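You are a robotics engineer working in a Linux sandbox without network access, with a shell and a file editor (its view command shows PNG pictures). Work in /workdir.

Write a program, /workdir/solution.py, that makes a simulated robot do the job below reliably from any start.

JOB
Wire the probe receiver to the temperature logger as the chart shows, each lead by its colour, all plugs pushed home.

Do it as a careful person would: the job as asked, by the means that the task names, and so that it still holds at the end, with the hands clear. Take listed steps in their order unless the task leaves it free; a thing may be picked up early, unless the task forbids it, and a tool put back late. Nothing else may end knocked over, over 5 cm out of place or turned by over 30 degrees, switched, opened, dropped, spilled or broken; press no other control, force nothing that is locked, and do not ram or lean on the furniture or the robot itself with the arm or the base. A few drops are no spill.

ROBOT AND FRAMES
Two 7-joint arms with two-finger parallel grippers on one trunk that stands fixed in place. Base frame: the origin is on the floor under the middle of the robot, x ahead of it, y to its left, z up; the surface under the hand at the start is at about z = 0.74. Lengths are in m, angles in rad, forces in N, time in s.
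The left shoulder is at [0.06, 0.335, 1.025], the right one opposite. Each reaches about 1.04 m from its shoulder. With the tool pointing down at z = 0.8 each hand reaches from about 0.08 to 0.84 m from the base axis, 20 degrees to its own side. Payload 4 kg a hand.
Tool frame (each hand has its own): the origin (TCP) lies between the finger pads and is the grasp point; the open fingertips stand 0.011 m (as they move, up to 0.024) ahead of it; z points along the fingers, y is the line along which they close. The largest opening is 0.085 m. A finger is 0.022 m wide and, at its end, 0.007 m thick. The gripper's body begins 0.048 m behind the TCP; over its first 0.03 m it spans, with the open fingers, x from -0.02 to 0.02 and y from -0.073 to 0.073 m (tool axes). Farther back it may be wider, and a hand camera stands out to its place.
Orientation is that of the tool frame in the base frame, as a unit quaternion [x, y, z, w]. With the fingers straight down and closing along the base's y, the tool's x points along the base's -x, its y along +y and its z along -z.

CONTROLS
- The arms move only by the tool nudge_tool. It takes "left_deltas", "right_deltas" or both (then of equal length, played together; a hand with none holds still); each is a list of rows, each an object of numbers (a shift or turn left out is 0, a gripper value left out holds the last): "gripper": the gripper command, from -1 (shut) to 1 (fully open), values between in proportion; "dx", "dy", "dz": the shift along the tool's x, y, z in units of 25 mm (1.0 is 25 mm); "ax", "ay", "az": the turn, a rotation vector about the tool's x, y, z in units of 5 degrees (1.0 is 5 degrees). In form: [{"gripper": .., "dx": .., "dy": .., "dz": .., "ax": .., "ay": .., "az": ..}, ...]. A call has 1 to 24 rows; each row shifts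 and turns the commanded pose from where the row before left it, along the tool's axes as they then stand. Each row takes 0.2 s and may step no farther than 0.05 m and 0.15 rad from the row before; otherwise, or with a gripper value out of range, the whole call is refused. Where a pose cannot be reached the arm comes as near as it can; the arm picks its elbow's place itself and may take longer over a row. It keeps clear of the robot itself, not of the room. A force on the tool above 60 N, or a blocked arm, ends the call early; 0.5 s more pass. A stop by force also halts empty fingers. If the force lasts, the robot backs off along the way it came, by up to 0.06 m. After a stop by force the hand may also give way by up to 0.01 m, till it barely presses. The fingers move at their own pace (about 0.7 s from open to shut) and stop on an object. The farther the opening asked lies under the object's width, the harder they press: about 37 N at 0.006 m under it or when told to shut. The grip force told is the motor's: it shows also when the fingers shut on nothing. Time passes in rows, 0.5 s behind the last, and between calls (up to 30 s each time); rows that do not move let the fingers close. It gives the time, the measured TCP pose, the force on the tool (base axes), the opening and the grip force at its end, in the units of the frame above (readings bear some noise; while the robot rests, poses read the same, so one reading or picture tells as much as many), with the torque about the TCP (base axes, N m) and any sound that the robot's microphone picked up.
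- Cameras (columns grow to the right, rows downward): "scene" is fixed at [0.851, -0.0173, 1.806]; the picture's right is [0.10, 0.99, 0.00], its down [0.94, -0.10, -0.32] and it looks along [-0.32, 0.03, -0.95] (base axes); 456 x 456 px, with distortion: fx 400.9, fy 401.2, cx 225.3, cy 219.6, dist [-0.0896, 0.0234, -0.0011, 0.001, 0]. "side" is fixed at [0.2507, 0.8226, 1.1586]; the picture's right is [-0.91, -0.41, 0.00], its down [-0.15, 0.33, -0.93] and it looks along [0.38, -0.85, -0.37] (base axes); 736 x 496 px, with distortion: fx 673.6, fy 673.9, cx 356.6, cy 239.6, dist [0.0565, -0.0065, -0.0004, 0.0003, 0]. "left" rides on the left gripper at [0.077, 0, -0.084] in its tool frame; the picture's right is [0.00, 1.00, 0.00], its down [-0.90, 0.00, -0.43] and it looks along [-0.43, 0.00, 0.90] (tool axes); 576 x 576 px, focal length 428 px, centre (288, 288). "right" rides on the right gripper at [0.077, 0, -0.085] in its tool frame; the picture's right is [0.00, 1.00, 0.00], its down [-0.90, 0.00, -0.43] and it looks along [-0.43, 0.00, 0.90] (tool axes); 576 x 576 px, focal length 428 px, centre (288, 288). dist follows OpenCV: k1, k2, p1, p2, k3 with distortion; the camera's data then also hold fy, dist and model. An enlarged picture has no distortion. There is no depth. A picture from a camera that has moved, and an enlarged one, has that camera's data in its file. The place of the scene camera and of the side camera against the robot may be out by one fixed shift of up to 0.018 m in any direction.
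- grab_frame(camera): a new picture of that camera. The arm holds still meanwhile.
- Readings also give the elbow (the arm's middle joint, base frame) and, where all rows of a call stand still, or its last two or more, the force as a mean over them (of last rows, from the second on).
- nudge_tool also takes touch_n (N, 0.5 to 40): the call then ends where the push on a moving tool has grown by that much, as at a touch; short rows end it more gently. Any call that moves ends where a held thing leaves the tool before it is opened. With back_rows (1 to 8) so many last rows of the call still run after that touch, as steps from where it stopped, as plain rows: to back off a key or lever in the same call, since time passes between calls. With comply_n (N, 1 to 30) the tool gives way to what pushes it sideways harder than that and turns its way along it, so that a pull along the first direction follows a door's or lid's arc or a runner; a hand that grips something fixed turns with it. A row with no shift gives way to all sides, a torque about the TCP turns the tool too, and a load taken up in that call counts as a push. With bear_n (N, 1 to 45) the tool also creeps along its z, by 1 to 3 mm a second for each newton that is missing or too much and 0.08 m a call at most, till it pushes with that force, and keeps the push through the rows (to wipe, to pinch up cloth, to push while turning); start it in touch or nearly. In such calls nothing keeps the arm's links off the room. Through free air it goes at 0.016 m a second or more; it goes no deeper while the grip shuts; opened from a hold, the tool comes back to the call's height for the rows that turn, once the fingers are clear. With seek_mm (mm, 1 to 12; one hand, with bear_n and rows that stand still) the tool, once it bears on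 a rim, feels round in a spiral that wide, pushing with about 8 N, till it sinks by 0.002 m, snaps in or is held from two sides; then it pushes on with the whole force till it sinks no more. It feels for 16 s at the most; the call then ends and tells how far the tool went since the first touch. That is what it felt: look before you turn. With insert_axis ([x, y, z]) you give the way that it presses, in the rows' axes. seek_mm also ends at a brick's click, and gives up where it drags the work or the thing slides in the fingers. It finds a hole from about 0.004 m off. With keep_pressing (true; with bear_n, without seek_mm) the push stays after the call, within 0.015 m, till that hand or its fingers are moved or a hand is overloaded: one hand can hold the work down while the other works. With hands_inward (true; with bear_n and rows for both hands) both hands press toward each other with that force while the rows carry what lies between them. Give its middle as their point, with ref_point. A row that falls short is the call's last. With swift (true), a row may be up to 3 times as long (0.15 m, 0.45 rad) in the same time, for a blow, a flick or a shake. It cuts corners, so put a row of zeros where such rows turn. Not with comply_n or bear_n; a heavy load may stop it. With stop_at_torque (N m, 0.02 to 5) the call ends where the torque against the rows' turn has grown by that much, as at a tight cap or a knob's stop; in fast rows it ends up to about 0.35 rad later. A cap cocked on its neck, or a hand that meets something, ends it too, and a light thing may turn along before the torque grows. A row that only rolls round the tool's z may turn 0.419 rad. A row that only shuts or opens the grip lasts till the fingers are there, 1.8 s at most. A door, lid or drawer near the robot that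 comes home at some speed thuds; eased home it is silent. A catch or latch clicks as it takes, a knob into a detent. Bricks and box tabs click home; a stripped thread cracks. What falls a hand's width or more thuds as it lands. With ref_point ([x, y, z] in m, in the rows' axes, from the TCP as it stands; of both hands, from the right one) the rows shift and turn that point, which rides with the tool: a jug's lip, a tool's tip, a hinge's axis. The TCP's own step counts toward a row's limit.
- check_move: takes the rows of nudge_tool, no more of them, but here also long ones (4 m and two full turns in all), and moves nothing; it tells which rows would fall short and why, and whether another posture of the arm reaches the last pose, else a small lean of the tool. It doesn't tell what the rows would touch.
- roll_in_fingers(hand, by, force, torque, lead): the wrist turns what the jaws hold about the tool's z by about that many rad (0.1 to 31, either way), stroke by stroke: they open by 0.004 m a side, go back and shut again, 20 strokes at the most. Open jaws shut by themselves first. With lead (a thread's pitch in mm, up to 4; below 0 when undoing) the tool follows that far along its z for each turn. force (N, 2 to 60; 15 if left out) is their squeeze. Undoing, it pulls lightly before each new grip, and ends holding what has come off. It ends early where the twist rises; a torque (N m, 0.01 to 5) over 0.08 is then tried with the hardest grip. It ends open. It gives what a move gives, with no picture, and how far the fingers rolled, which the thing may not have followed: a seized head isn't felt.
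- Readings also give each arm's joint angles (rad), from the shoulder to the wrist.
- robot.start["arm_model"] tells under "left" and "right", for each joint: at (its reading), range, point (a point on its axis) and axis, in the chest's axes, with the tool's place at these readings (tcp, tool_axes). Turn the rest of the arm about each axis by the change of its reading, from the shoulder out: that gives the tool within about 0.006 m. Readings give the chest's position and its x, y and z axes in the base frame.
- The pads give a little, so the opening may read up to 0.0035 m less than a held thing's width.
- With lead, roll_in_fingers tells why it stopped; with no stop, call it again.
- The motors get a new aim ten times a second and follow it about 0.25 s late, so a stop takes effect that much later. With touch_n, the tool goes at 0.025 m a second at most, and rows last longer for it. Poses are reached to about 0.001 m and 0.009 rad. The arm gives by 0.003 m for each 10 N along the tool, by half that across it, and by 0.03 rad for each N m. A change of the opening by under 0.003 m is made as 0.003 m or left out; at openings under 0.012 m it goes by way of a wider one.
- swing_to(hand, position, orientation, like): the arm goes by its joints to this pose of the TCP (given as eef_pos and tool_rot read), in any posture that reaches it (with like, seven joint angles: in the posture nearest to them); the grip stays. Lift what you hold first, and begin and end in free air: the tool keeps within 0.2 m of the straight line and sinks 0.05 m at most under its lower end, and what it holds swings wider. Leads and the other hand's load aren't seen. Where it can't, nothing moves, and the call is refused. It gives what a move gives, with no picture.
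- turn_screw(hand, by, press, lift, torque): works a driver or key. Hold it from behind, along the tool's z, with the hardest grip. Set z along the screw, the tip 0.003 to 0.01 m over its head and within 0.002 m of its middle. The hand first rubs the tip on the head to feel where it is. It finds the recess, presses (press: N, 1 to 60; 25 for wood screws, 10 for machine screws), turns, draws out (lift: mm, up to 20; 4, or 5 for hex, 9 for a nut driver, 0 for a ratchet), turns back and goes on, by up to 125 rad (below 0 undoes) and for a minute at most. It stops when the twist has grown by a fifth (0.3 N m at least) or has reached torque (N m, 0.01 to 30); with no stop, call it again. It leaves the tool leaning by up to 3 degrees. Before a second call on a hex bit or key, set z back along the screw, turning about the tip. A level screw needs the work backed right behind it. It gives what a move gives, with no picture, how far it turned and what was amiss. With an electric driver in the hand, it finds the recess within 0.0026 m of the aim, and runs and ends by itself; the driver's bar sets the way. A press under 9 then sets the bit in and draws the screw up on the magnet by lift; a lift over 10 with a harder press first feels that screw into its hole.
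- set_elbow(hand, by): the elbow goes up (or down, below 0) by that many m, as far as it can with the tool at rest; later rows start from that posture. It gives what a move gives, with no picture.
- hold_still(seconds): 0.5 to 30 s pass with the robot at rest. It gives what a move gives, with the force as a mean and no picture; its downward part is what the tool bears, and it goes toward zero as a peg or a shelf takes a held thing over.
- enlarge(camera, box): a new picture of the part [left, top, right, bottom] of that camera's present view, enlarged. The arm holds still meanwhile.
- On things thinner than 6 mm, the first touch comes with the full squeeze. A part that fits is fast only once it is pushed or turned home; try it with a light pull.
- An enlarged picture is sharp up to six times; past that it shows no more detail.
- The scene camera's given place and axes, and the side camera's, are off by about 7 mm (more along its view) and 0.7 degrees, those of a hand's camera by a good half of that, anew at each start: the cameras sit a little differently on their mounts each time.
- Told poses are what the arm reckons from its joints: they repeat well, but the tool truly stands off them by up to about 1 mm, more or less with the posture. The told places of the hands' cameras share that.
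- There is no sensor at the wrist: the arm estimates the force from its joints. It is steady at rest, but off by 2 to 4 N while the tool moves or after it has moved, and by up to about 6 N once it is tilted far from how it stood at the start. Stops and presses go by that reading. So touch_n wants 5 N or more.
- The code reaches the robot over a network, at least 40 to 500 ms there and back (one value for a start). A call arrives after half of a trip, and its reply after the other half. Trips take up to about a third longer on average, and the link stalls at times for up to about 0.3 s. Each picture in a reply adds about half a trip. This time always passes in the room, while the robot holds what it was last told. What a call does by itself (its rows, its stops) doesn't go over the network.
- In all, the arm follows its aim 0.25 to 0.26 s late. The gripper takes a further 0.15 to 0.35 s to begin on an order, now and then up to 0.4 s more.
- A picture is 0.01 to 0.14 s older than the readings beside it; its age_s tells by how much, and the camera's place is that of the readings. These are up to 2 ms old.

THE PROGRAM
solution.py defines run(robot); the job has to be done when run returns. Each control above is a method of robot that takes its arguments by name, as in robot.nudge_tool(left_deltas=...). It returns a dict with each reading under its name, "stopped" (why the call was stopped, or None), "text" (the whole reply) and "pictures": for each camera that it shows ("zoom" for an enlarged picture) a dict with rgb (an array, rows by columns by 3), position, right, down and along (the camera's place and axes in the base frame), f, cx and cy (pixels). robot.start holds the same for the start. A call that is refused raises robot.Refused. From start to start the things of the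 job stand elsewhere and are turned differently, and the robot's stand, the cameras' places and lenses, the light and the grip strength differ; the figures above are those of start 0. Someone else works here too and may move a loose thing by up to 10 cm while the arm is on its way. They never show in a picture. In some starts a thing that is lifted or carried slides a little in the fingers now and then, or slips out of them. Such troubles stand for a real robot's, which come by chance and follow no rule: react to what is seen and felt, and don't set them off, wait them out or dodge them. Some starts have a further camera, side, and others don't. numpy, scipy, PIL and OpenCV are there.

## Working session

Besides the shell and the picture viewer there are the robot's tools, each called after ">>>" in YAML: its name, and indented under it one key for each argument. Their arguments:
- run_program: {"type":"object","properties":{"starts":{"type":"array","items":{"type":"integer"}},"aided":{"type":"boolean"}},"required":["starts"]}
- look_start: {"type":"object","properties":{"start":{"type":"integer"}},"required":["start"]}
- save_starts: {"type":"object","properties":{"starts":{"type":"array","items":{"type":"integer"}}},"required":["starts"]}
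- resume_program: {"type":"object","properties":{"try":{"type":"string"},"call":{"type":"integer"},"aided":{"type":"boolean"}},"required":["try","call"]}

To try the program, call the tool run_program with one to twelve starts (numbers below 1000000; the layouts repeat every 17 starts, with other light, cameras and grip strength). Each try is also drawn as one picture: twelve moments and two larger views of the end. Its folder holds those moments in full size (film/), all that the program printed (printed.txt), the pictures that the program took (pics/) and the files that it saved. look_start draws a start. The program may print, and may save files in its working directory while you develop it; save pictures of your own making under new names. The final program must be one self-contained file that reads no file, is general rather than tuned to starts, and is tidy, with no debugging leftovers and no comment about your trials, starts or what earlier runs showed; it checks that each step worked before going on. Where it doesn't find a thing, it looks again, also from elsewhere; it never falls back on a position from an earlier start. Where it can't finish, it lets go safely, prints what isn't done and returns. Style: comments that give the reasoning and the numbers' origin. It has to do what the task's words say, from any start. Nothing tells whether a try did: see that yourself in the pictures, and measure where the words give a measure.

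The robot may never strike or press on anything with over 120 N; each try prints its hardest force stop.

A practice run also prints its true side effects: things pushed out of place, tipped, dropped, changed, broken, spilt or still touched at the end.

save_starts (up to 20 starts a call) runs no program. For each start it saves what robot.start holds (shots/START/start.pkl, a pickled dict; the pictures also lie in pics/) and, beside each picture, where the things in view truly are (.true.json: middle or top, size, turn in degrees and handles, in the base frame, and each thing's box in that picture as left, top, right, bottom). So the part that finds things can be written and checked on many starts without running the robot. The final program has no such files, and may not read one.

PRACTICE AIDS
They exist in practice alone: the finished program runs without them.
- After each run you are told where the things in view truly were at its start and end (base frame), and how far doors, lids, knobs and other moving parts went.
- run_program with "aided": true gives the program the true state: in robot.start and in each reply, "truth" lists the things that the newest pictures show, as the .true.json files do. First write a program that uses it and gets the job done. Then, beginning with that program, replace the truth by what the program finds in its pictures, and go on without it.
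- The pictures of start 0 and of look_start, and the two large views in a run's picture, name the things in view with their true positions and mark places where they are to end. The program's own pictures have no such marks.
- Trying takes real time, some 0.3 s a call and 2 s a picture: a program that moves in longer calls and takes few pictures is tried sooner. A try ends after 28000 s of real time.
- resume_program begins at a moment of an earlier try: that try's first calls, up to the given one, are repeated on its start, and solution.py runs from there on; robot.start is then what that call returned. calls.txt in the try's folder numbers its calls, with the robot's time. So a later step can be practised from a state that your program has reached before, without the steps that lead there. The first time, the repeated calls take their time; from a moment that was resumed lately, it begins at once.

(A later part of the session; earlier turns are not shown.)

View /workdir/v/a.png

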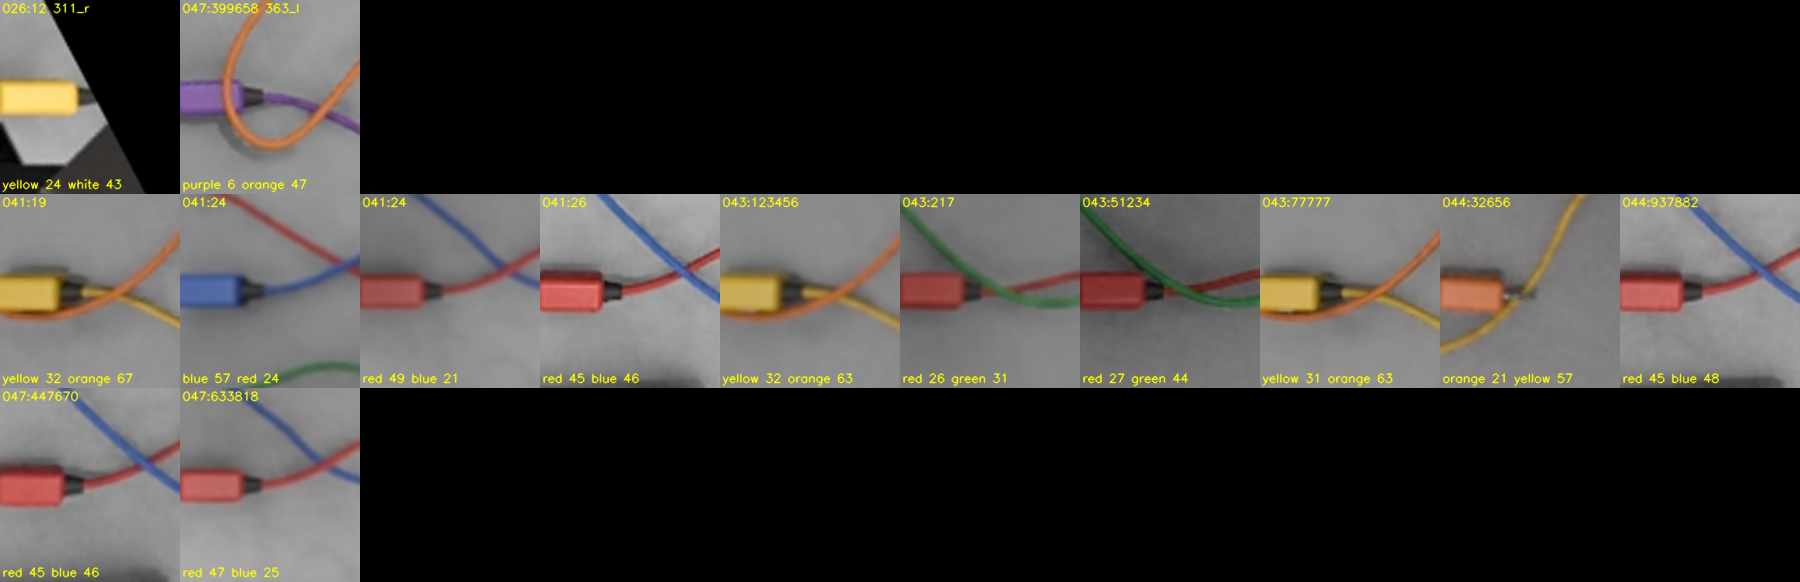

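```bash
cd /workdir && ls && wc -l src/*.py solution.py && md5sum solution.py final.py && cat src/a_base.py
```

```text
__pycache__
allplugs.pkl
at.py
body.txt
build.sh
cand.py
cand2.py
cand3.py
close.pkl
dev.py
e46.py
ed.py
endsheet.py
entries.py
exp1.py
final.py
final_044.py
final_047.py
fs.sh
insp.pkl
kin0.py
last.py
lib0.py
lint.py
mkprobe.py
over.pkl
p1.txt
p2.txt
pics
probe.py
rebuild.py
res.py
runs
seated.pkl
seated_out.pkl
shots
sm.sh
solution.py
src
src_old022
src_old024
src_old025
src_old026
src_old028
src_old044
src_old047
start0
state590866.pkl
strip.py
t1.py
t10.py
t11.py
t12.py
t13.py
t14.py
t15.py
t16.py
t17.py
t18.py
t19.py
t2.py
t20.py
t21.py
t22.py
t23.py
t24.py
t25.py
t26.py
t27.py
t28.py
t29.py
t3.py
t30.py
t31.py
t32.py
t33.py
t34.py
t35.py
t36.py
t37.py
t38.py
t4.py
t5.py
t6.py
t7.py
t8.py
t9.py
tr.sh
v
zs.py
   179 src/a_base.py
   176 src/b_sockets.py
   316 src/d_plugs.py
    87 src/e_chart.py
    87 src/l_holds.py
    84 src/l_k_bench.py
   148 src/m_arm.py
   777 src/n_job.py
  1723 solution.py
  3577 total
4f3fab6c57b8c809127dbf1142446719  solution.py
4f3fab6c57b8c809127dbf1142446719  final.py
"""Wires the probe receiver to the temperature logger as the chart behind them shows.

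The hands' cameras first measure both rows of sockets and read the chart. Then, lead by lead: one hand picks up a
plug and lets the lead hang, the other takes the free plug, both pins are set into their sockets, and the plugs are
pushed home and looked at. Every step is checked by sight or touch, and one that fails is undone and tried again.

Lengths are in metres and in the base frame, headings in degrees. A pose is (position, axes as columns).
"""
from collections import namedtuple
from itertools import product

import cv2
import numpy as np
from scipy.linalg import block_diag
from scipy.optimize import least_squares, linear_sum_assignment
from scipy.spatial.transform import Rotation

UP = np.array([0.0, 0.0, 1.0])
HANDS = ("left", "right")
OTHER = {"left": "right", "right": "left"}
SIDE = {"left": 1.0, "right": -1.0}

# From the robot's description.
TABLE_Z = 0.74
WIDE_OPEN = 0.085
CAMERA_AT = np.array([0.077, 0.0, -0.084])  # a hand's camera, in the tool's frame
CAMERA_AXES = np.array([[0, 1, 0], [-0.903, 0, -0.43], [-0.43, 0, 0.903]]).T
FOCAL, PICTURE = 428, 576  # its focal length and its picture's side, in pixels

# The boxes' measured build. Their places, and which socket is which, are found anew each time.
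BOX_HEIGHT = 0.041
SOCKETS, PITCH, RING_RADIUS = 7, 0.038, 0.009
FAULTS = ["lift", "lane1 left", "moved", "front right", "station", "lane2 right", "rows", "holder", "lane2 left", "lane1 right", "front left", "lane0 right"][:0]  # DEV
np.set_printoptions(precision=4, suppress=True, linewidth=220)  # DEV


def log(*a):  # DEV
    print(*a, file=open("trace.txt", "a"))  # DEV


# ---------------------------------------------------------------- geometry and pictures

def unit(v):
    v = np.asarray(v, float)
    return v / np.linalg.norm(v)


def heading(degrees):
    a = np.radians(degrees)
    return np.array([np.cos(a), np.sin(a), 0.0])


def azimuth(v):
    return float(np.degrees(np.arctan2(v[1], v[0])))


def wrap(degrees, about=0.0):
    return (degrees - about + 180.0) % 360.0 - 180.0 + about


def turn(rotvec):
    return Rotation.from_rotvec(rotvec).as_matrix()


def rotvec(matrix):
    return Rotation.from_matrix(matrix).as_rotvec()


def tool_axes(yaw, lean=0.0):
    """Fingers down with the camera toward `yaw`; `lean` lays the wrist over to that side."""
    side, a = heading(yaw), np.radians(lean)
    z = -UP * np.cos(a) - side * np.sin(a)
    x = side * np.cos(a) - UP * np.sin(a)
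    return np.column_stack([x, np.cross(z, x), z])


class Camera:
    """What is learnt about a hand's camera: its colour gain and its mounting error (shift, then turn)."""

    def __init__(self, picture):
        # The upper half of a hand's first picture is mostly grey table, which is scaled to 110.
        self.gain = 110 / np.maximum(np.median(picture["rgb"][:300].reshape(-1, 3), 0), 1)
        self.mount = np.zeros(6)


class View:
    """A picture, freed of its camera's colour cast, with the pinhole model that goes with it."""

    def __init__(self, picture, camera):
        self.camera = camera
        self.rgb = (picture["rgb"] * camera.gain).astype(np.float32)
        self.size = np.array(self.rgb.shape[1::-1])
        # The told centre counts from the picture's corner, OpenCV from the first pixel's middle.
        f, cx, cy = picture["f"], picture["cx"] - 0.5, picture["cy"] - 0.5
        self.K = np.array([[f, 0, cx], [0, f, cy], [0, 0, 1]])
        # The told axes are rounded; the nearest true rotation stands in for them.
        u, _, vt = np.linalg.svd(np.column_stack([picture[k] for k in ("right", "down", "along")]))
        self.told = np.asarray(picture["position"], float), u @ vt
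        self.blurred = {}
        self.correct()

    def correct(self):
        """Applies the camera's mounting error, as it is known by now."""
        position, axes = self.told
        self.position = position + axes @ self.camera.mount[:3]
        self.axes = axes @ turn(self.camera.mount[3:])

    def smoothed(self, step):
        """The picture smoothed for sampling every `step` pixels, and the step in colour that its grain still makes."""
        level = max(0, int(round(2 * np.log2(2 * step))))
        if level not in self.blurred:
            image = cv2.GaussianBlur(self.rgb, (0, 0), 0.5 * 2 ** (level / 2))
            coarse = image[::2 + level, ::2 + level]
            # Second differences leave smooth shading out; they are root three times as noisy as first ones.
            # Their 30th percentile is free of edges, and is 0.77 of the mean size of noise in three colours.
            rough = np.linalg.norm(np.diff(coarse, 2, axis=1), axis=-1)
            self.blurred[level] = image, np.percentile(rough, 30) / 0.77 / np.sqrt(3)
        return self.blurred[level]

    def project(self, points):
        c = (np.asarray(points) - self.position) @ self.axes @ self.K.T
        return c[..., :2] / np.maximum(c[..., 2:], 1e-3)

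    def ray(self, pixels):
        pixels = np.asarray(pixels, float)
        d = np.concatenate([pixels, np.ones(pixels.shape[:-1] + (1,))], -1)
        d = d @ np.linalg.inv(self.K).T @ self.axes.T
        return d / np.linalg.norm(d, axis=-1, keepdims=True)

    def at_height(self, pixels, z):
        d = self.ray(pixels)
        return self.position + d * (z - self.position[2]) / d[..., 2:]

    def flatten(self, origin, across, down, size, image=None):
        """Redraws the plane whose pixel (column, row) lies at origin + column*across + row*down: (image, in view)."""
        H = self.K @ self.axes.T @ np.column_stack([across, down, origin - self.position])
        flags = cv2.INTER_LINEAR | cv2.WARP_INVERSE_MAP
        flat = cv2.warpPerspective(self.rgb if image is None else image, H, size, flags=flags)
        seen = cv2.warpPerspective(np.full(self.rgb.shape[:2], 255, np.uint8), H, size, flags=flags) == 255
        columns, rows = np.arange(size[0]), np.arange(size[1])[:, None]
        return flat, seen & (H[2, 0] * columns + H[2, 1] * rows + H[2, 2] > 0)


class Plan:
    """A level rectangle seen from above, upright for the robot: x runs up, y to the left."""

    def __init__(self, low, high, z, step):
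        self.origin = np.array([high[0], high[1], z])
        self.across, self.down = np.array([0, -step, 0.0]), np.array([-step, 0, 0.0])
        self.size = int((high[1] - low[1]) / step) + 1, int((high[0] - low[0]) / step) + 1
        self.step = step

    def draw(self, view, image=None):
        return view.flatten(self.origin, self.across, self.down, self.size, image)

    def place(self, pixels):
        pixels = np.asarray(pixels, float)
        return self.origin + pixels[..., :1] * self.across + pixels[..., 1:] * self.down


def sample(image, pixels):
    """Bilinear samples of an image at an array of (column, row)."""
    flat = np.asarray(pixels, np.float32).reshape(-1, 2)
    count = len(flat)
    # remap takes no side longer than 32767, so the list is folded.
    flat = np.concatenate([flat, np.zeros((-count % 1024, 2), np.float32)]).reshape(-1, 1024, 2)
    got = cv2.remap(image, flat, None, cv2.INTER_LINEAR, borderMode=cv2.BORDER_REPLICATE)
    return got.reshape((-1,) + image.shape[2:])[:count].reshape(np.shape(pixels)[:-1] + image.shape[2:])


def grey(rgb):
    return rgb.astype(np.float32).mean(-1)


def peaks(score, least, spacing):
    """(column, row) of the local maxima of a score map, the best first."""
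    top = cv2.dilate(score, np.ones((spacing, spacing), np.uint8))
    rows, columns = np.nonzero((score >= top) & (score > least))
    return np.column_stack([columns, rows])[np.argsort(-score[rows, columns])]
```

```bash
cd /workdir && cat src/m_arm.py && cat cand3.py && cat t38.py
```

```text
# ---------------------------------------------------------------- moving

def yaw_of(axes):
    """The tool's heading, counted so that a turn never crosses the stop of the wrist's last joint."""
    return wrap(azimuth(axes[:, 1]) + 90, 60)


def shifted(pose, by):
    return pose[0] + by, pose[1]


def backed(pose, by):
    return shifted(pose, -by * pose[1][:, 2])


def split_turn(a, b):
    """The turn from one pose to another, as a turn about the vertical and a rest about the tool's axes."""
    swivel = np.radians(yaw_of(b[1]) - yaw_of(a[1])) * UP
    return swivel, rotvec(a[1].T @ turn(-swivel) @ b[1])


def row_between(a, b):
    """The row of nudge_tool from one pose to another, in its units of 25 mm and 5 degrees."""
    shift = a[1].T @ (b[0] - a[0]) / 0.025
    spin = np.degrees(rotvec(a[1].T @ b[1])) / 5
    return dict(zip(("dx", "dy", "dz", "ax", "ay", "az"), map(float, np.r_[shift, spin])))


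def grip_command(opening):
    return float(np.clip(2 * opening / WIDE_OPEN - 1, -1, 1))


class Arms:
    """The two arms: turns lists of poses into rows, and keeps the latest readings."""

    def __init__(self, robot):
        self.robot = robot
        self.reading = robot.start
        self.cameras = {hand: Camera(robot.start["pictures"][hand]) for hand in HANDS}

    def pose(self, hand):
        return (np.array(self.reading[hand + "_eef_pos"], float),
                Rotation.from_quat(self.reading[hand + "_tool_rot"]).as_matrix())

    def width(self, hand):
        return self.reading[hand + "_grip_width"]

    def force(self, hand):
        return np.array(self.reading[hand + "_wrist_force"], float)

    def look(self, hand, at=None, radius=0.04):
        """A picture from a hand's camera; with `at`, an enlarged one of a ball round that place."""
        if at is None:
            reply = self.robot.grab_frame(camera=hand)
            self.truth(reply)  # DEV
            return View(reply["pictures"][hand], self.cameras[hand])
        position, axes = self.pose(hand)
        x, y, z = CAMERA_AXES.T @ (axes.T @ (at - position) - CAMERA_AT)
        # Enlarging gains detail up to six times.
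        half = int(np.clip(FOCAL * radius / z, PICTURE / 12, PICTURE / 2))
        middle = np.clip(PICTURE / 2 + FOCAL * np.array([x, y]) / z, half, PICTURE - half).astype(int)
        reply = self.robot.enlarge(camera=hand, box=[*map(int, middle - half), *map(int, middle + half)])
        self.truth(reply)  # DEV
        return View(reply["pictures"]["zoom"], self.cameras[hand])

    def truth(self, reply):  # DEV
        self.last_truth = reply.get("truth")  # DEV
        self.count = getattr(self, "count", 0) + 1  # DEV
        log("   pic", self.count)  # DEV

    def swing(self, hand, pose, like):
        """Goes to a pose by the joints, ending in the posture nearest to `like`; if that is refused, by rows."""
        position, quaternion = pose[0].tolist(), Rotation.from_matrix(pose[1]).as_quat().tolist()
        try:
            self.reading = self.robot.swing_to(hand=hand, position=position, orientation=quaternion, like=like)
        except self.robot.Refused:
            self.move({hand: [pose]})
        self.trace([hand])  # DEV

    def nudge(self, rows, **options):
        self.reading = self.robot.nudge_tool(**{hand + "_deltas": some for hand, some in rows.items()}, **options)

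    def miss(self, hand, goal):
        """How far a hand is from a pose; a turn counts as it moves a point 0.1 m away."""
        position, axes = self.pose(hand)
        return np.linalg.norm(position - goal[0]) + 0.1 * np.linalg.norm(rotvec(axes.T @ goal[1]))

    def tracks(self, paths, step):
        """Divides {hand: [pose, ...]} into rows, leg by leg; `step` is a row's length, or one for each leg."""
        tracks = {hand: [self.pose(hand)] for hand in paths}
        poses = list(zip(*paths.values()))
        for ends, length in zip(poses, np.broadcast_to(step, len(poses))):
            legs = [(track, track[-1], end, *split_turn(track[-1], end)) for track, end in zip(tracks.values(), ends)]
            # A row may turn 0.15 rad; 0.12 leaves room for the first one, which begins at the measured pose.
            count = max(max(np.linalg.norm(b[0] - a[0]) / length, np.linalg.norm(a[1].T @ swivel + rest) / 0.12)
                        for _, a, b, swivel, rest in legs)
            for share in np.linspace(0, 1, max(1, int(np.ceil(count))) + 1)[1:]:
                for track, a, b, swivel, rest in legs:
                    track.append((a[0] + share * (b[0] - a[0]), turn(share * swivel) @ a[1] @ turn(share * rest)))
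        return {hand: track[1:] for hand, track in tracks.items()}

    def rows(self, tracks):
        """The rows of one call: from where the hands are, along the first 24 poses of their tracks."""
        return {hand + "_deltas": [row_between(a, b) for a, b in zip([self.pose(hand)] + track, track[:24])]
                for hand, track in tracks.items()}

    def can_move(self, paths):
        reply = self.robot.check_move(**self.rows(self.tracks(paths, 0.04)))
        log("   CHECK", reply["text"][:300])  # DEV
        return "short by" not in reply["text"]

    def move(self, paths, step=0.04, opening=None, **options):
        """Plays the hands' paths together; tells whether they got to the end."""
        tracks = self.tracks(paths, step)
        while all(tracks.values()):
            rows = self.rows(tracks)
            if opening is not None:
                for some in rows.values():
                    some[0]["gripper"] = grip_command(opening)
            self.reading = self.robot.nudge_tool(**rows, **options)
            self.trace(paths, tracks, 23)  # DEV
            short = "out of reach" in self.reading["text"]
            astray = short and any(self.miss(hand, track[:24][-1]) > 0.05 for hand, track in tracks.items())
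            if self.reading["stopped"] or astray:
                return False
            tracks = {hand: track[24:] for hand, track in tracks.items()}
            # A hand that fell a little short rejoins its track in steps that a row allows.
            if short and all(tracks.values()):
                way_back = self.tracks({hand: track[:1] for hand, track in tracks.items()}, 0.02)
                tracks = {hand: way_back[hand] + track[1:] for hand, track in tracks.items()}
        return not short

    def grip(self, hands, opening):
        """A row that only moves the fingers lasts until they are there."""
        self.nudge({hand: [{"gripper": grip_command(opening)}] for hand in hands})
        self.trace(hands)  # DEV

    def trace(self, hands, tracks=None, last=None):  # DEV
        r = self.reading  # DEV
        extra = [l for l in r["text"].split("\n") if not l.startswith(("stops so far", "clock", "left_", "right_", "chest", "left joints", "right joints"))]  # DEV
        for h in hands:  # DEV
            p = self.pose(h)[0]  # DEV
            e = "" if tracks is None else ((p - tracks[h][min(last, len(tracks[h]) - 1)][0]) * 1000).round(1)  # DEV
            log("   t", r["clock"], h, p, e, "F", r[h + "_wrist_force"], "w", r[h + "_grip_width"], "q", np.round(r[h + "_joint angles"], 2))  # DEV
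        if extra:  # DEV
            log("   NOTE", r["clock"], extra)  # DEV
def lying_across(view, plug, colour, loose, debug=False):
    """Which of the loose leads lies over this plug or the first 0.04 m of its cord, and would be carried along."""
    level, step = unit(plug.axis * [1, 1, 0]), 0.001
    across = np.cross(UP, level)
    image, _ = view.smoothed(0.5 * step * view.K[0, 0] / np.linalg.norm(plug.centre - view.position))
    flat, _ = view.flatten(plug.centre + 0.012 * level - 0.06 * across, -step * level, step * across, (85, 121), image)
    aside, back = step * np.mgrid[-60:61, -12:73]
    masks = {each: likeness(flat, each) > 0.4 for each in (*HUES, "white")}
    # White differs from the table in being lighter than the table as a whole, and than the table beside it.
    light = grey(flat)
    beside = cv2.morphologyEx(light, cv2.MORPH_OPEN, np.ones((17, 17)))
    masks["white"] &= light > 1.15 * np.maximum(beside, np.percentile(light, 75))
    # The lead is followed from its front; only over a cord that lies underneath does it run on unbroken.
    # Where two colours blur into each other they pass for a third, so any of them breaks it.
    other = np.any([masks[each] for each in {*HUES, *loose} - {colour}], 0)
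    on_plug = (abs(aside) < 0.003) & (back < 0.003 - BOOT[1, 0])
    _, patches = cv2.connectedComponents(np.uint8(masks[colour] | on_plug & ~other))
    run = np.hypot(aside, back + BODY[2]) * (patches == patches[60, 0]) * (patches > 0)
    at_end = np.hypot(aside - aside.flat[run.argmax()], back - back.flat[run.argmax()]) < 0.008
    areas = {each: (masks[each] & at_end).sum() for each in loose}
    c = max(areas, key=areas.get, default=None)
    if debug: return run.max() - BODY[2], c, areas.get(c, 0), flat, patches
from t37 import *
O=pickle.load(open('over.pkl','rb'));ims=[];stat=[]
for kind in('over',):
    n=0
    for o in O:
        p=g['Plug'](*o['p']) if kind=='over' else g['Plug'](o['centre'],o['axes'])
        b,c,a,flat,_=g['lying_across'](view(o[kind],o['gain']),p,o['colour'],ORDER[ORDER.index(o['colour'])+1:],True)
        if kind=='over': stat.append((o['colour'],b))
        if b<0.062 and a>8: n+=1;ims.append(tile(flat[20:101,:75],o['run'].replace('_start',':')+' '+o[kind].split('/')[-1][:5],'%s %.0f %s %d'%(o['colour'],b*1000,c,a)))
    print(kind,n,'of',len(O))
for c in ORDER: print(c,np.mean([b>0.062 for k,b in stat if k==c]).round(2),end=' ')
while len(ims)%10: ims.append(ims[0]*0)
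A=pickle.load(open('allplugs.pkl','rb'));near=[]
for f,gain,c,centre,axes in A:
    b,k,a,flat,_=g['lying_across'](view(f,gain),g['Plug'](centre,axes),c,[x for x in ORDER if x!=c],True)
    if b<0.062 and a>8: ims.append(tile(flat[20:101,:75],f.split('/')[1].replace('_start',':'),'%s %.0f %s %d'%(c,b*1000,k,a)))
print(len(A),len(ims));out(ims[:90],'v/a.png')
```

```bash
cd /workdir && sed -n 1,400p src/n_job.py
```

```text
# ---------------------------------------------------------------- the job

# The left hand serves the receiver from its left end, as the chart stands behind it, and the right hand the logger
# from the front. Headings are in degrees: at the sockets from the box's own, at the station from the robot's.
BOX = {"left": "receiver", "right": "logger"}
SOCKET_HEADING = {"left": 90, "right": 180}
STATION_HEADING = {"left": 78, "right": 184}
# The headings between which a hand can hold a hanging lead without meeting the other arm, and its lean there.
HOLDING = {"left": (-100, 10, -10), "right": (110, 210, 0)}
# With its rolling joints at zero an arm can turn the hand equally far either way.
POSTURE = [0, 0.44, 0, 1.24, 0, 1.07, 0]
EMPTY = 0.009  # fingers closer than this hold no plug, which is 0.014 m wide
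LOOPS_Z = TABLE_Z + 0.2  # the wired leads arch up to about 0.18 m over the table
Grasp = namedtuple("Grasp", "doubt hand plug crosswise")


class Trouble(Exception):
    """A step did not work out."""


class Caught(Exception):
    """A hand cannot move any more without dragging the boxes along."""


def rest_pose(hand):
    """Clear of everything, with the camera on the hand's own half of the table."""
    return eye_pose(np.array([0.68, 0.31 * SIDE[hand], TABLE_Z]), 0, -22, 0.45)


class Job:
    def __init__(self, robot):
        self.robot, self.arms = robot, Arms(robot)
        self.bench = None
        self.station = None  # the place on the table over which leads are handed over
        self.colour = None  # of the lead in hand
        self.tried = []  # where picks of this lead began
        self.takers = []  # the hands that have tried to take its hanging plug
        self.held = {}  # {hand: its plug, in the tool's frame}
        self.snapped = set()  # the hands whose plugs were heard to snap in
        self.offsets = {hand: [np.zeros(3)] for hand in HANDS}  # where pins went in, from where the sockets were seen
        self.done = []  # DEV

    def go(self, paths, slack=0.002, **options):
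        """Moves, and raises Trouble unless the hands end within `slack` of their goals with their plugs."""
        arrived = self.arms.move(paths, **options)
        if any(self.arms.width(hand) < EMPTY for hand in self.held):
            raise Trouble("a plug left the fingers")
        if self.arms.reading["stopped"]:
            raise Trouble("a move was stopped")
        if not arrived and any(self.arms.miss(hand, path[-1]) > slack for hand, path in paths.items()):
            raise Trouble("a pose is out of reach")

    def park(self, hands):
        self.go({hand: [rest_pose(hand)] for hand in hands}, slack=np.inf, opening=WIDE_OPEN)
        # Rows let the elbow drift, which would in the end run a joint into its stop.
        for hand in hands:
            if abs(np.subtract(self.arms.reading[hand + "_joint angles"], POSTURE)).max() > 0.3:
                self.arms.swing(hand, rest_pose(hand), POSTURE)

    # ---- looking over the bench

    def survey(self, shift):
        """Measures both rows of sockets and the cameras' mounts, and reads the chart; `shift` varies the views."""
        arms, z, rings = self.arms, TABLE_Z + BOX_HEIGHT, []

        def sight(hand, pose):
            self.go({hand: [within_reach(hand, pose)]}, slack=0.1)
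            view = arms.look(hand)
            rings.extend(find_rings(view, middle[:2] - (0.18, 0.3), middle[:2] + (0.18, 0.3), z))
            return view

        # The first pictures say roughly where to look; failing that, it is the middle of the arms' reach.
        first = [View(self.robot.start["pictures"][hand], arms.cameras[hand]) for hand in HANDS]
        seen = [ring for view in first for ring in find_rings(view, (0.4, -0.35), (0.85, 0.35), z)]
        places = [ring.place for ring in seen if ring.box == "logger"]
        middle = (np.median(places, 0) + [0.02, 0, 0] if len(places) > 3 else np.array([0.6, 0, z])) + shift
        for hand in HANDS:
            arms.swing(hand, rest_pose(hand), POSTURE)
        tops = [sight("left", eye_pose(middle, 0, -10, 0.33 + np.linalg.norm(shift)))]
        rows = {box: whole_row([ring for ring in rings if ring.box == box]) for box in BOX.values()}
        if None in rows.values():
            raise Trouble("a row of sockets is not wholly in view")
        # Views at different headings and leans tell a mounting error from the boxes' place.
        middle = (rows["logger"].centre + rows["receiver"].centre) / 2
        tops.append(sight("left", eye_pose(middle, 90, 0, 0.30)))
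        sight("left", eye_pose(middle, 90, LEAN, 0.24))
        self.park(["left"])
        tops.append(sight("right", eye_pose(middle, 20, -20, 0.32)))
        tops.append(sight("right", eye_pose(middle, 100, -8, 0.30)))
        sight("right", eye_pose(middle, 180, 0, 0.30))
        # Two views of the chart, so that the fingers hide no line in both.
        charts = [sight("right", (middle + [-0.09, y, 0.18] + shift / 2, tool_axes(180, LEAN + 3))) for y in (0, -0.07)]
        sight("right", eye_pose(middle, 180, LEAN, 0.24))
        self.turn_back(middle)
        rows = adjust(rings, rows, list(arms.cameras.values()))
        log("ROWS", [(r.centre.tolist(), float(r.yaw)) for r in rows.values()], "MOUNT", [c.mount.tolist() for c in arms.cameras.values()])  # DEV
        if not sightings_agree(rings, rows):
            raise Trouble("a box was moved between the views")
        for view in tops + charts:
            view.correct()
        lines = [line for view in charts for line in chart_lines(view, rows["receiver"])]
        wiring = read_chart(lines, {box: [socket_labels(view, rows[box], box) for view in tops] for box in rows})
        log(wiring)  # DEV
        if wiring is None:
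            raise Trouble("the chart cannot be read")
        prints = {box: np.median([top_print(view, rows[box], box) for view in tops], 0) for box in rows}
        self.bench = Bench(rows, prints, wiring)

    def turn_back(self, middle):
        """Takes the right hand halfway between its rest and its views from the front, where it has room to turn."""
        self.go({"right": [within_reach("right", eye_pose(middle - [0.05, 0.15, 0], 100, 0, 0.36))]}, slack=0.1)

    def look_at_boxes(self, least=SHIFT):
        """Finds the boxes anew with the left hand's camera; with a lead in the hands, the right one keeps near."""
        look = within_reach("left", eye_pose(self.bench.middle, 90, 5, 0.4))
        paths = {"left": [look]}
        if self.held:
            paths["right"] = [(look[0] + [-0.17, -0.12, -0.02], tool_axes(175, LEAN))]
        self.go(paths, slack=0.05, step=0.025)
        self.bench.follow(self.arms.look("left"), least)

    def overview(self):
        """Parks the hands and gives their pictures, after making sure where the boxes stand."""
        self.park(HANDS)
        views = [self.arms.look(hand) for hand in HANDS]
        if not self.bench.unmoved(views):
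            self.look_at_boxes()
            self.park(["left"])
        return views

    def show(self, what, plug):  # DEV
        t = [x for x in self.arms.last_truth or [] if x["name"] == self.colour + " plug"]  # DEV
        t = min(t, key=lambda x: np.linalg.norm(x["centre"] - plug.centre), default=None)  # DEV
        mid = plug.centre + 0.003 * plug.axis  # DEV
        log(what, self.colour, plug.centre, plug.axis, "tilt %.1f roll %.0f score %.2f" % (np.degrees(np.arccos(-plug.axis[2])), azimuth(plug.axes[:, 0]) % 90, plug.score), t and ("TRUE", ((mid - t["centre"]) * 1000).round(1), t["yaw"], t.get("tilt")))  # DEV

    def fault(self, name, hand=None):  # DEV
        if not FAULTS or (self.colour, "once") in self.__dict__.setdefault("faulted", []):  # DEV
            return False  # DEV
        seed = int(self.robot.start["left_eef_pos"][0] * 1e4)  # DEV
        what = FAULTS[(seed + len(self.done)) % len(FAULTS)].split()  # DEV
        if what[0] != name:  # DEV
            return False  # DEV
        self.faulted.append((self.colour, "once"))  # DEV
        hand = what[1] if what[1:] else hand  # DEV
        log("FAULT", self.arms.reading["clock"], what, hand)  # DEV
        if hand:  # DEV
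            self.arms.grip([hand], 0.03)  # DEV
            self.robot.hold_still(seconds=0.5)  # DEV
            self.arms.grip([hand], 0)  # DEV
            raise Trouble("injected slip")  # DEV
        return True  # DEV

    # ---- picking a lead up

    def grasps(self, plug):
        """The possible ways to pick a plug up, each with a measure of what speaks against it."""
        if plug.score < SEEN or self.bench.clearance(plug.centre) < 0.005:
            return
        failures = sum(np.linalg.norm(plug.centre - place) < 0.015 for place in self.tried)
        for crosswise in (False, True):
            pose = pick_pose(plug, crosswise)
            hand = min(HANDS, key=lambda hand: np.linalg.norm(reach(hand, pose)))
            arm, room = reach(hand, pose), self.bench.room(pose)
            # The wrist cannot bend far enough to come from behind a plug that points at its shoulder.
            if room > 0 and 0.3 < np.linalg.norm(arm) < 0.72 and (crosswise or unit(arm) @ plug.axis > -0.2):
                # A crosswise hold costs a second hand-over; 0.01 m of room or a score of 0.75 counts as much.
                doubt = 0.3 * crosswise + 30 * max(0.02 - room, 0) + 2 * max(0.9 - plug.score, 0)
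                doubt += 0.25 * failures + 2.5 * np.linalg.norm(self.bench.berth(pose))
                yield Grasp(doubt, hand, plug, crosswise)

    def find(self):
        """The best grasp on the lead; while there is only a doubtful one, the table's edges are searched too."""
        left, right = self.overview()
        self.station = self.bench.free_station()
        plugs = lying_plugs(left, self.colour, (0.3, 0), (1.05, 0.65))
        plugs += lying_plugs(right, self.colour, (0.3, -0.65), (1.05, 0))
        further = [(0.42, 0.1), (0.42, -0.1), (0.85, 0.38), (0.85, -0.38), (0.45, 0.38), (0.45, -0.38)]
        while True:
            grasps = sorted((grasp for plug in plugs for grasp in self.grasps(plug)), key=lambda grasp: grasp.doubt)
            for g in grasps[:4]:  # DEV
                if g.plug.score > 0.5: self.show("LYING %.2f %s %s room %.3f" % (g.doubt, g.hand, "cross" if g.crosswise else "along", self.bench.room(pick_pose(g.plug, g.crosswise))), g.plug)  # DEV
            if grasps and (grasps[0].doubt < 0.7 or not further):
                return grasps[0]
            if not further:
                raise Trouble("no plug of the lead is to be seen")
            x, y = further.pop(0)
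            hand = "left" if y > 0 else "right"
            self.go({hand: [eye_pose(np.array([x, y, TABLE_Z]), 0, -25 if x > 0.6 else -10, 0.4)]}, slack=0.1)
            plugs += lying_plugs(self.arms.look(hand), self.colour, (x - 0.25, y - 0.27), (x + 0.25, y + 0.27))
            self.park([hand])

    def pick(self):
        arms = self.arms
        _, hand, plug, crosswise = self.find()
        self.tried.append(plug.centre)
        if self.fault("moved"):  # DEV
            plug = Plug(plug.centre + [-0.03, 0.05 * SIDE[hand], 0], plug.axes)  # DEV
        # Near wired leads the hand comes down wide of them and slides in low, so that no finger enters a loop.
        wide = self.bench.berth(pick_pose(plug, crosswise))
        log("   berth", wide)  # DEV
        above = shifted(backed(pick_pose(plug, crosswise), 0.05), 0.04 * UP + wide)
        self.go({hand: [shifted(above, 0.12 * UP), above]}, slack=0.02, opening=0.04)
        plug = fit_lying(arms.look(hand, plug.centre), plug, self.colour, spread=(-0.004, 0, 0.004))
        self.show("CLOSE", plug)  # DEV
        if plug.score < SEEN:
            raise Trouble("the plug is no longer there")
        pose = pick_pose(plug, crosswise)
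        # 5 mm of play a side covers the plug's place and still keeps neighbouring cords out of the jaws.
        self.go({hand: [shifted(pose, 0.025 * UP + wide), shifted(pose, 0.02 * UP)]}, step=0.015, opening=0.024)
        self.go({hand: [pose]}, step=0.004, touch_n=10)
        arms.grip([hand], 0)
        if abs(arms.width(hand) - 2 * BODY[0]) > 0.0015:
            raise Trouble("the fingers missed the plug")
        self.held[hand] = plug.into(arms.pose(hand))
        free = shifted(pose, self.bench.way_out(plug))
        if self.bench.room(free) < 0.005:
            free = pose
        log("   way out", free[0] - pose[0])  # DEV
        # From 0.016 m up the fingers pass over other plugs.
        path = [shifted(pose, 0.016 * UP), shifted(free, 0.03 * UP), shifted(free, 0.05 * UP + self.bench.berth(free))]
        self.go({hand: path}, slack=0.02, step=0.012)
        if not crosswise:
            self.measure_held(hand)

    def measure_held(self, hand):
        pose = self.arms.pose(hand)
        view = self.arms.look(hand, self.held[hand].out_of(pose).centre, 0.036)
        self.held[hand] = fit_held(view, pose, self.held[hand], self.colour)
        held = self.held[hand]  # DEV
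        log("HELD", hand, "in tool", (held.centre * 1000).round(1), "tip", (held.tip * 1000).round(1), "angle %.1f" % lean_of(held), "clear %.1f" % (1000 * (BODY[2] - (FINGER_CORNERS[1] - held.centre) @ held.axis)), "score %.2f" % held.score, "width", self.arms.width(hand), fit_for_socket(held))  # DEV

    # ---- handing the other plug over

    def hang_over(self, hand, place, axes):
        """Hangs the lead with its free pin 0.03 m over that place; gives the pose in which the pin would touch."""
        held, (position, now) = self.held[hand], self.arms.pose(hand)
        touching, upright = hanging_pose(held, axes, place), tool_axes(yaw_of(now))
        high = touching[0][2] + 0.09  # the free pin then clears the plugs that stand in the boxes
        # The hand is set upright before it turns: leaning outward, its wrist would be out of reach.
        if position[2] > LOOPS_Z:
            self.go({hand: [(np.r_[touching[0][:2], min(position[2], high)], upright)]}, slack=0.05, step=0.02)
        elif np.linalg.norm((position - place)[:2]) < 0.12:
            self.go({hand: [(touching[0] - 0.06 * UP, upright)]}, slack=0.02, step=0.02)
        else:
            # It is lifted over its own middle, so that it drags nothing along, and carried round the boxes.
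            # Far out, the hand has to tilt for the arm to reach that height.
            x, y, _ = position - 0.17 * held.out_of((position, now)).axis
            x, y = np.clip(x, 0.52, 0.8), SIDE[hand] * max(SIDE[hand] * y, 0.2)
            tilt = turn([0, -2.7 * max(x - 0.58, 0), 0])
            top = within_reach(hand, (np.array([x, y, high]), tilt @ upright))
            self.go({hand: [shifted(top, -0.15 * UP), top]}, slack=0.02, step=0.025)
            self.robot.grab_frame(camera="scene")  # DEV
            self.fault("lift", hand)  # DEV
            corner = np.array([place[0] + 0.04, SIDE[hand] * max(0.22, SIDE[hand] * place[1]), high])
            self.go({hand: [(corner, axes), shifted(touching, 0.09 * UP)]}, slack=0.02, step=0.02)
        self.go({hand: [shifted(touching, 0.03 * UP)]}, slack=0.01, step=0.02)
        self.fault("station", hand)  # DEV
        return touching

    def holding_axes(self, hand, turned):
        """The holder's axes at a hand-over. A twisted cord curls round the fingers once it is plugged in."""
        if abs(lean_of(self.held[hand])) > 70:
            # A crosswise hold is given up before that, so only room for the other hand counts.
            return tool_axes(40 * SIDE[hand] * np.sign(self.held[hand].axis[0]) + turned)
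        # Bending a straight cord into an arch mirrors the heading of its one end in the arch's plane.
        plane = azimuth(self.socket("left") - self.socket("right"))
        yaw = STATION_HEADING[OTHER[hand]] + 2 * plane - sum(self.socket_heading(each) for each in HANDS)
        low, high, lean = HOLDING[hand]
        return tool_axes(np.clip(np.clip(wrap(yaw - 10, (low + high) / 2), low, high) + turned, low, high), lean)

    def way_in(self, hand):
        """From a hand's own side to the station, passing wide of a lead that hangs there."""
        gate = self.station + 0.16 * heading(90 if hand == "left" else 228) + 0.16 * UP
        return [(self.station + [0.03, 0.22 * SIDE[hand], 0.2], tool_axes(STATION_HEADING[hand] - 30, 10)),
                (gate, tool_axes(STATION_HEADING[hand], 15))]

    def sight_hanging(self, hand, touching):
        """Stills the lead that the other hand holds, and measures its free plug from two sides."""
        arms, expected = self.arms, self.station + 0.055 * UP
        look = eye_pose(expected, STATION_HEADING[hand] + 17, 30, 0.24)
        self.go({hand: self.way_in(hand) + [look]}, slack=0.05, opening=WIDE_OPEN)
        # The table stops the swinging, and a lift of under 0.01 m a second does not set it off again.
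        lift = [shifted(touching, rise * UP) for rise in (-0.03, -0.02, 0.01, 0.028)]
        self.go({OTHER[hand]: lift}, step=(0.02, 0.005, 0.0015, 0.003))
        guess = find_hanging(arms.look(hand, expected, 0.085), self.colour, expected)
        if guess is None or guess.score < SEEN:
            raise Trouble("the hanging plug is not to be seen")
        self.show("GUESS", guess)  # DEV
        first = arms.look(hand, guess.centre)
        self.go({hand: [eye_pose(guess.centre, STATION_HEADING[hand] - 17, 32, 0.23)]}, slack=0.05)
        plug = fit_hanging([first, arms.look(hand, guess.centre)], guess, self.colour)
        self.show("HANG", plug)  # DEV
        # A kinked cord may tilt it; past 55 degrees it more likely lies on something.
        if plug.score < SEEN or -plug.axis[2] < np.cos(np.radians(55)):
            raise Trouble("the plug does not hang free")
        return plug

    def take_hanging(self, hand):
        """Takes the free plug in the hold that it needs for a socket."""
        arms, holder = self.arms, OTHER[hand]
        # At each new try the lead is turned, so that a kinked end shows another side.
        turned = (0, 45, -45)[self.takers.count(hand) % 3]
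        self.takers.append(hand)
        plug = self.sight_hanging(hand, self.hang_over(holder, self.station, self.holding_axes(holder, turned)))

        def askew(yaw):
            # The pads turn the square plug flat, which twists the cord, and so does a change of heading.
            return abs(wrap(4 * (azimuth(plug.axes[:, 0]) - yaw))) / 4 + 0.4 * abs(yaw - STATION_HEADING[hand])

        for yaw in sorted(STATION_HEADING[hand] + np.arange(-24, 25, 6), key=askew):
            # The hand keeps nearer its usual lean than a tilted plug would have it: upright it would meet the cord.
            toward = np.degrees(np.arcsin(plug.axis @ heading(yaw)))
            pose = hold_pose(plug, heading(yaw), LEAN + np.clip(toward - 8, 0, 10) + np.clip(toward + 20, -8, 0))
            path = [shifted(pose, 0.05 * heading(yaw) + 0.02 * UP), shifted(pose, 0.03 * heading(yaw)), pose]
            room = min((pose[0] + HULL @ pose[1].T)[:, 2].min() - TABLE_Z, *map(self.bench.room, path))
            log("   room %.3f" % room)  # DEV
            if room > 0.008 and arms.can_move({hand: path}):
                break
        else:
            raise Trouble("the hanging plug is out of reach")
        log("   yaw", yaw, "askew", askew(yaw), "toward", toward)  # DEV
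        self.go({hand: path[:2]}, opening=0.04)
        self.go({hand: [pose]}, step=0.01)
        arms.grip([hand], 0)
        # Caught by its corners the plug reads up to 0.02 m, until it turns flat.
        if not 0.011 < arms.width(hand) < 0.02:
            raise Trouble("the fingers missed the plug")
        held = plug.into(arms.pose(hand))
        self.held[hand] = Plug.along(held.centre * [1, 0, 1], held.axis * [1, 0, 1], np.array([0, 1.0, 0]))
        self.measure_held(hand)
        self.fault("holder", holder)  # DEV

    def put_down(self, hand):
        """Lets go of one plug just above the table, while the other hand keeps its end with little slack."""
        arms, keeper = self.arms, OTHER[hand]
        pose, out = arms.pose(hand), np.array([0, SIDE[hand], 0])
        # A plug that hangs at the cord's full length is low already.
        if pose[0][2] > arms.pose(keeper)[0][2] - 0.15:
            low = over_table((self.station + 0.13 * out, pose[1]), 0.02)
            above = np.r_[low[0][:2], min(pose[0][2], low[0][2] + 0.19)], low[1]
            aside = self.station - 0.06 * out + 0.1 * UP, tool_axes(STATION_HEADING[keeper], LEAN)
            first = arms.pose(keeper)[0] + 0.025 * UP, aside[1]
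            paths = {hand: [shifted(pose, 0.03 * out), above, low], keeper: [first, aside, aside]}
            self.go(paths, slack=0.02, step=0.025)
        del self.held[hand]
        self.withdraw(hand)

    def lay_down(self, hand):
        """Lays the lead out across the station, the free plug first, and lets go of it."""
        out = np.array([0, SIDE[hand], 0])
        axes = laying_axes(self.held[hand], azimuth(-out))
        self.hang_over(hand, self.station + 0.15 * out, axes)
        end = over_table((self.station - 0.15 * out, axes), 0.005)
        path = [shifted(end, 0.14 * out + 0.2 * UP), shifted(end, 0.04 * out + 0.04 * UP), end]
        self.go({hand: path}, slack=0.02, step=(0.02, 0.02, 0.01))
        # Held by this plug the lead could not be handed over, so the next pick is to prefer the other.
        self.tried.append(self.held.pop(hand).out_of(end).centre)
        self.arms.grip([hand], 0.03)
        self.go({hand: [shifted(end, 0.05 * UP), shifted(end, 0.22 * UP + 0.15 * out)]}, slack=0.05, step=0.025)
        self.robot.grab_frame(camera="scene")  # DEV

    # ---- plugging in

    def socket(self, hand):
        return self.bench.socket(self.colour, BOX[hand])

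    def socket_heading(self, hand):
        """Square to the box, or turned toward the shoulder if the arm is too short to hover 0.185 m over it so."""
        for yaw in self.bench.rows[BOX[hand]].yaw + SOCKET_HEADING[hand] + np.arange(0, 36, 5):
            hovering = self.socket(hand) + 0.185 * UP + 0.012 * heading(yaw), tool_axes(yaw, LEAN)
            if np.linalg.norm(reach(hand, hovering)) < 0.72:
                break
        return yaw

    def socket_pose(self, hand, height):
        """The pin upright, that high over its socket. Earlier pins tell by how much this hand's aim is off."""
        axes = tool_axes(self.socket_heading(hand), lean_of(self.held[hand]))
        return self.socket(hand) + np.median(self.offsets[hand], 0) + height * UP - axes @ self.held[hand].tip, axes

    def pin(self, hand):
        """Where the pin's tip is, from the middle of its socket."""
        return self.held[hand].out_of(self.arms.pose(hand)).tip - self.socket(hand)

    def carry_to_front(self):
        """Both plugs side by side over the station, above the height of the loops."""
        self.go({"right": [(self.station + [0.01, -0.05, 0.215], tool_axes(175, LEAN))],
                 "left": [(self.station + [0.085, 0.09, 0.215], tool_axes(STATION_HEADING["left"], LEAN))]},
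                slack=0.02, step=0.02)

    def lanes(self):
        """The way to the sockets in three stages: before the logger, at its socket, and at both sockets."""
        logger = self.bench.rows["logger"]
        # At 0.03 m the pins clear the bodies of other plugs, and the fingers pass under the loops.
        ends = {hand: self.socket_pose(hand, 0.03) for hand in HANDS}
        # The right one starts 0.1 m before its socket, or as far as the folding of its elbow allows.
        fronts = [length * heading(self.socket_heading("right")) for length in np.linspace(0.1, 0, 6)]
        within = (front for front in fronts if np.linalg.norm(reach("right", shifted(ends["right"], front))) > 0.26)
```

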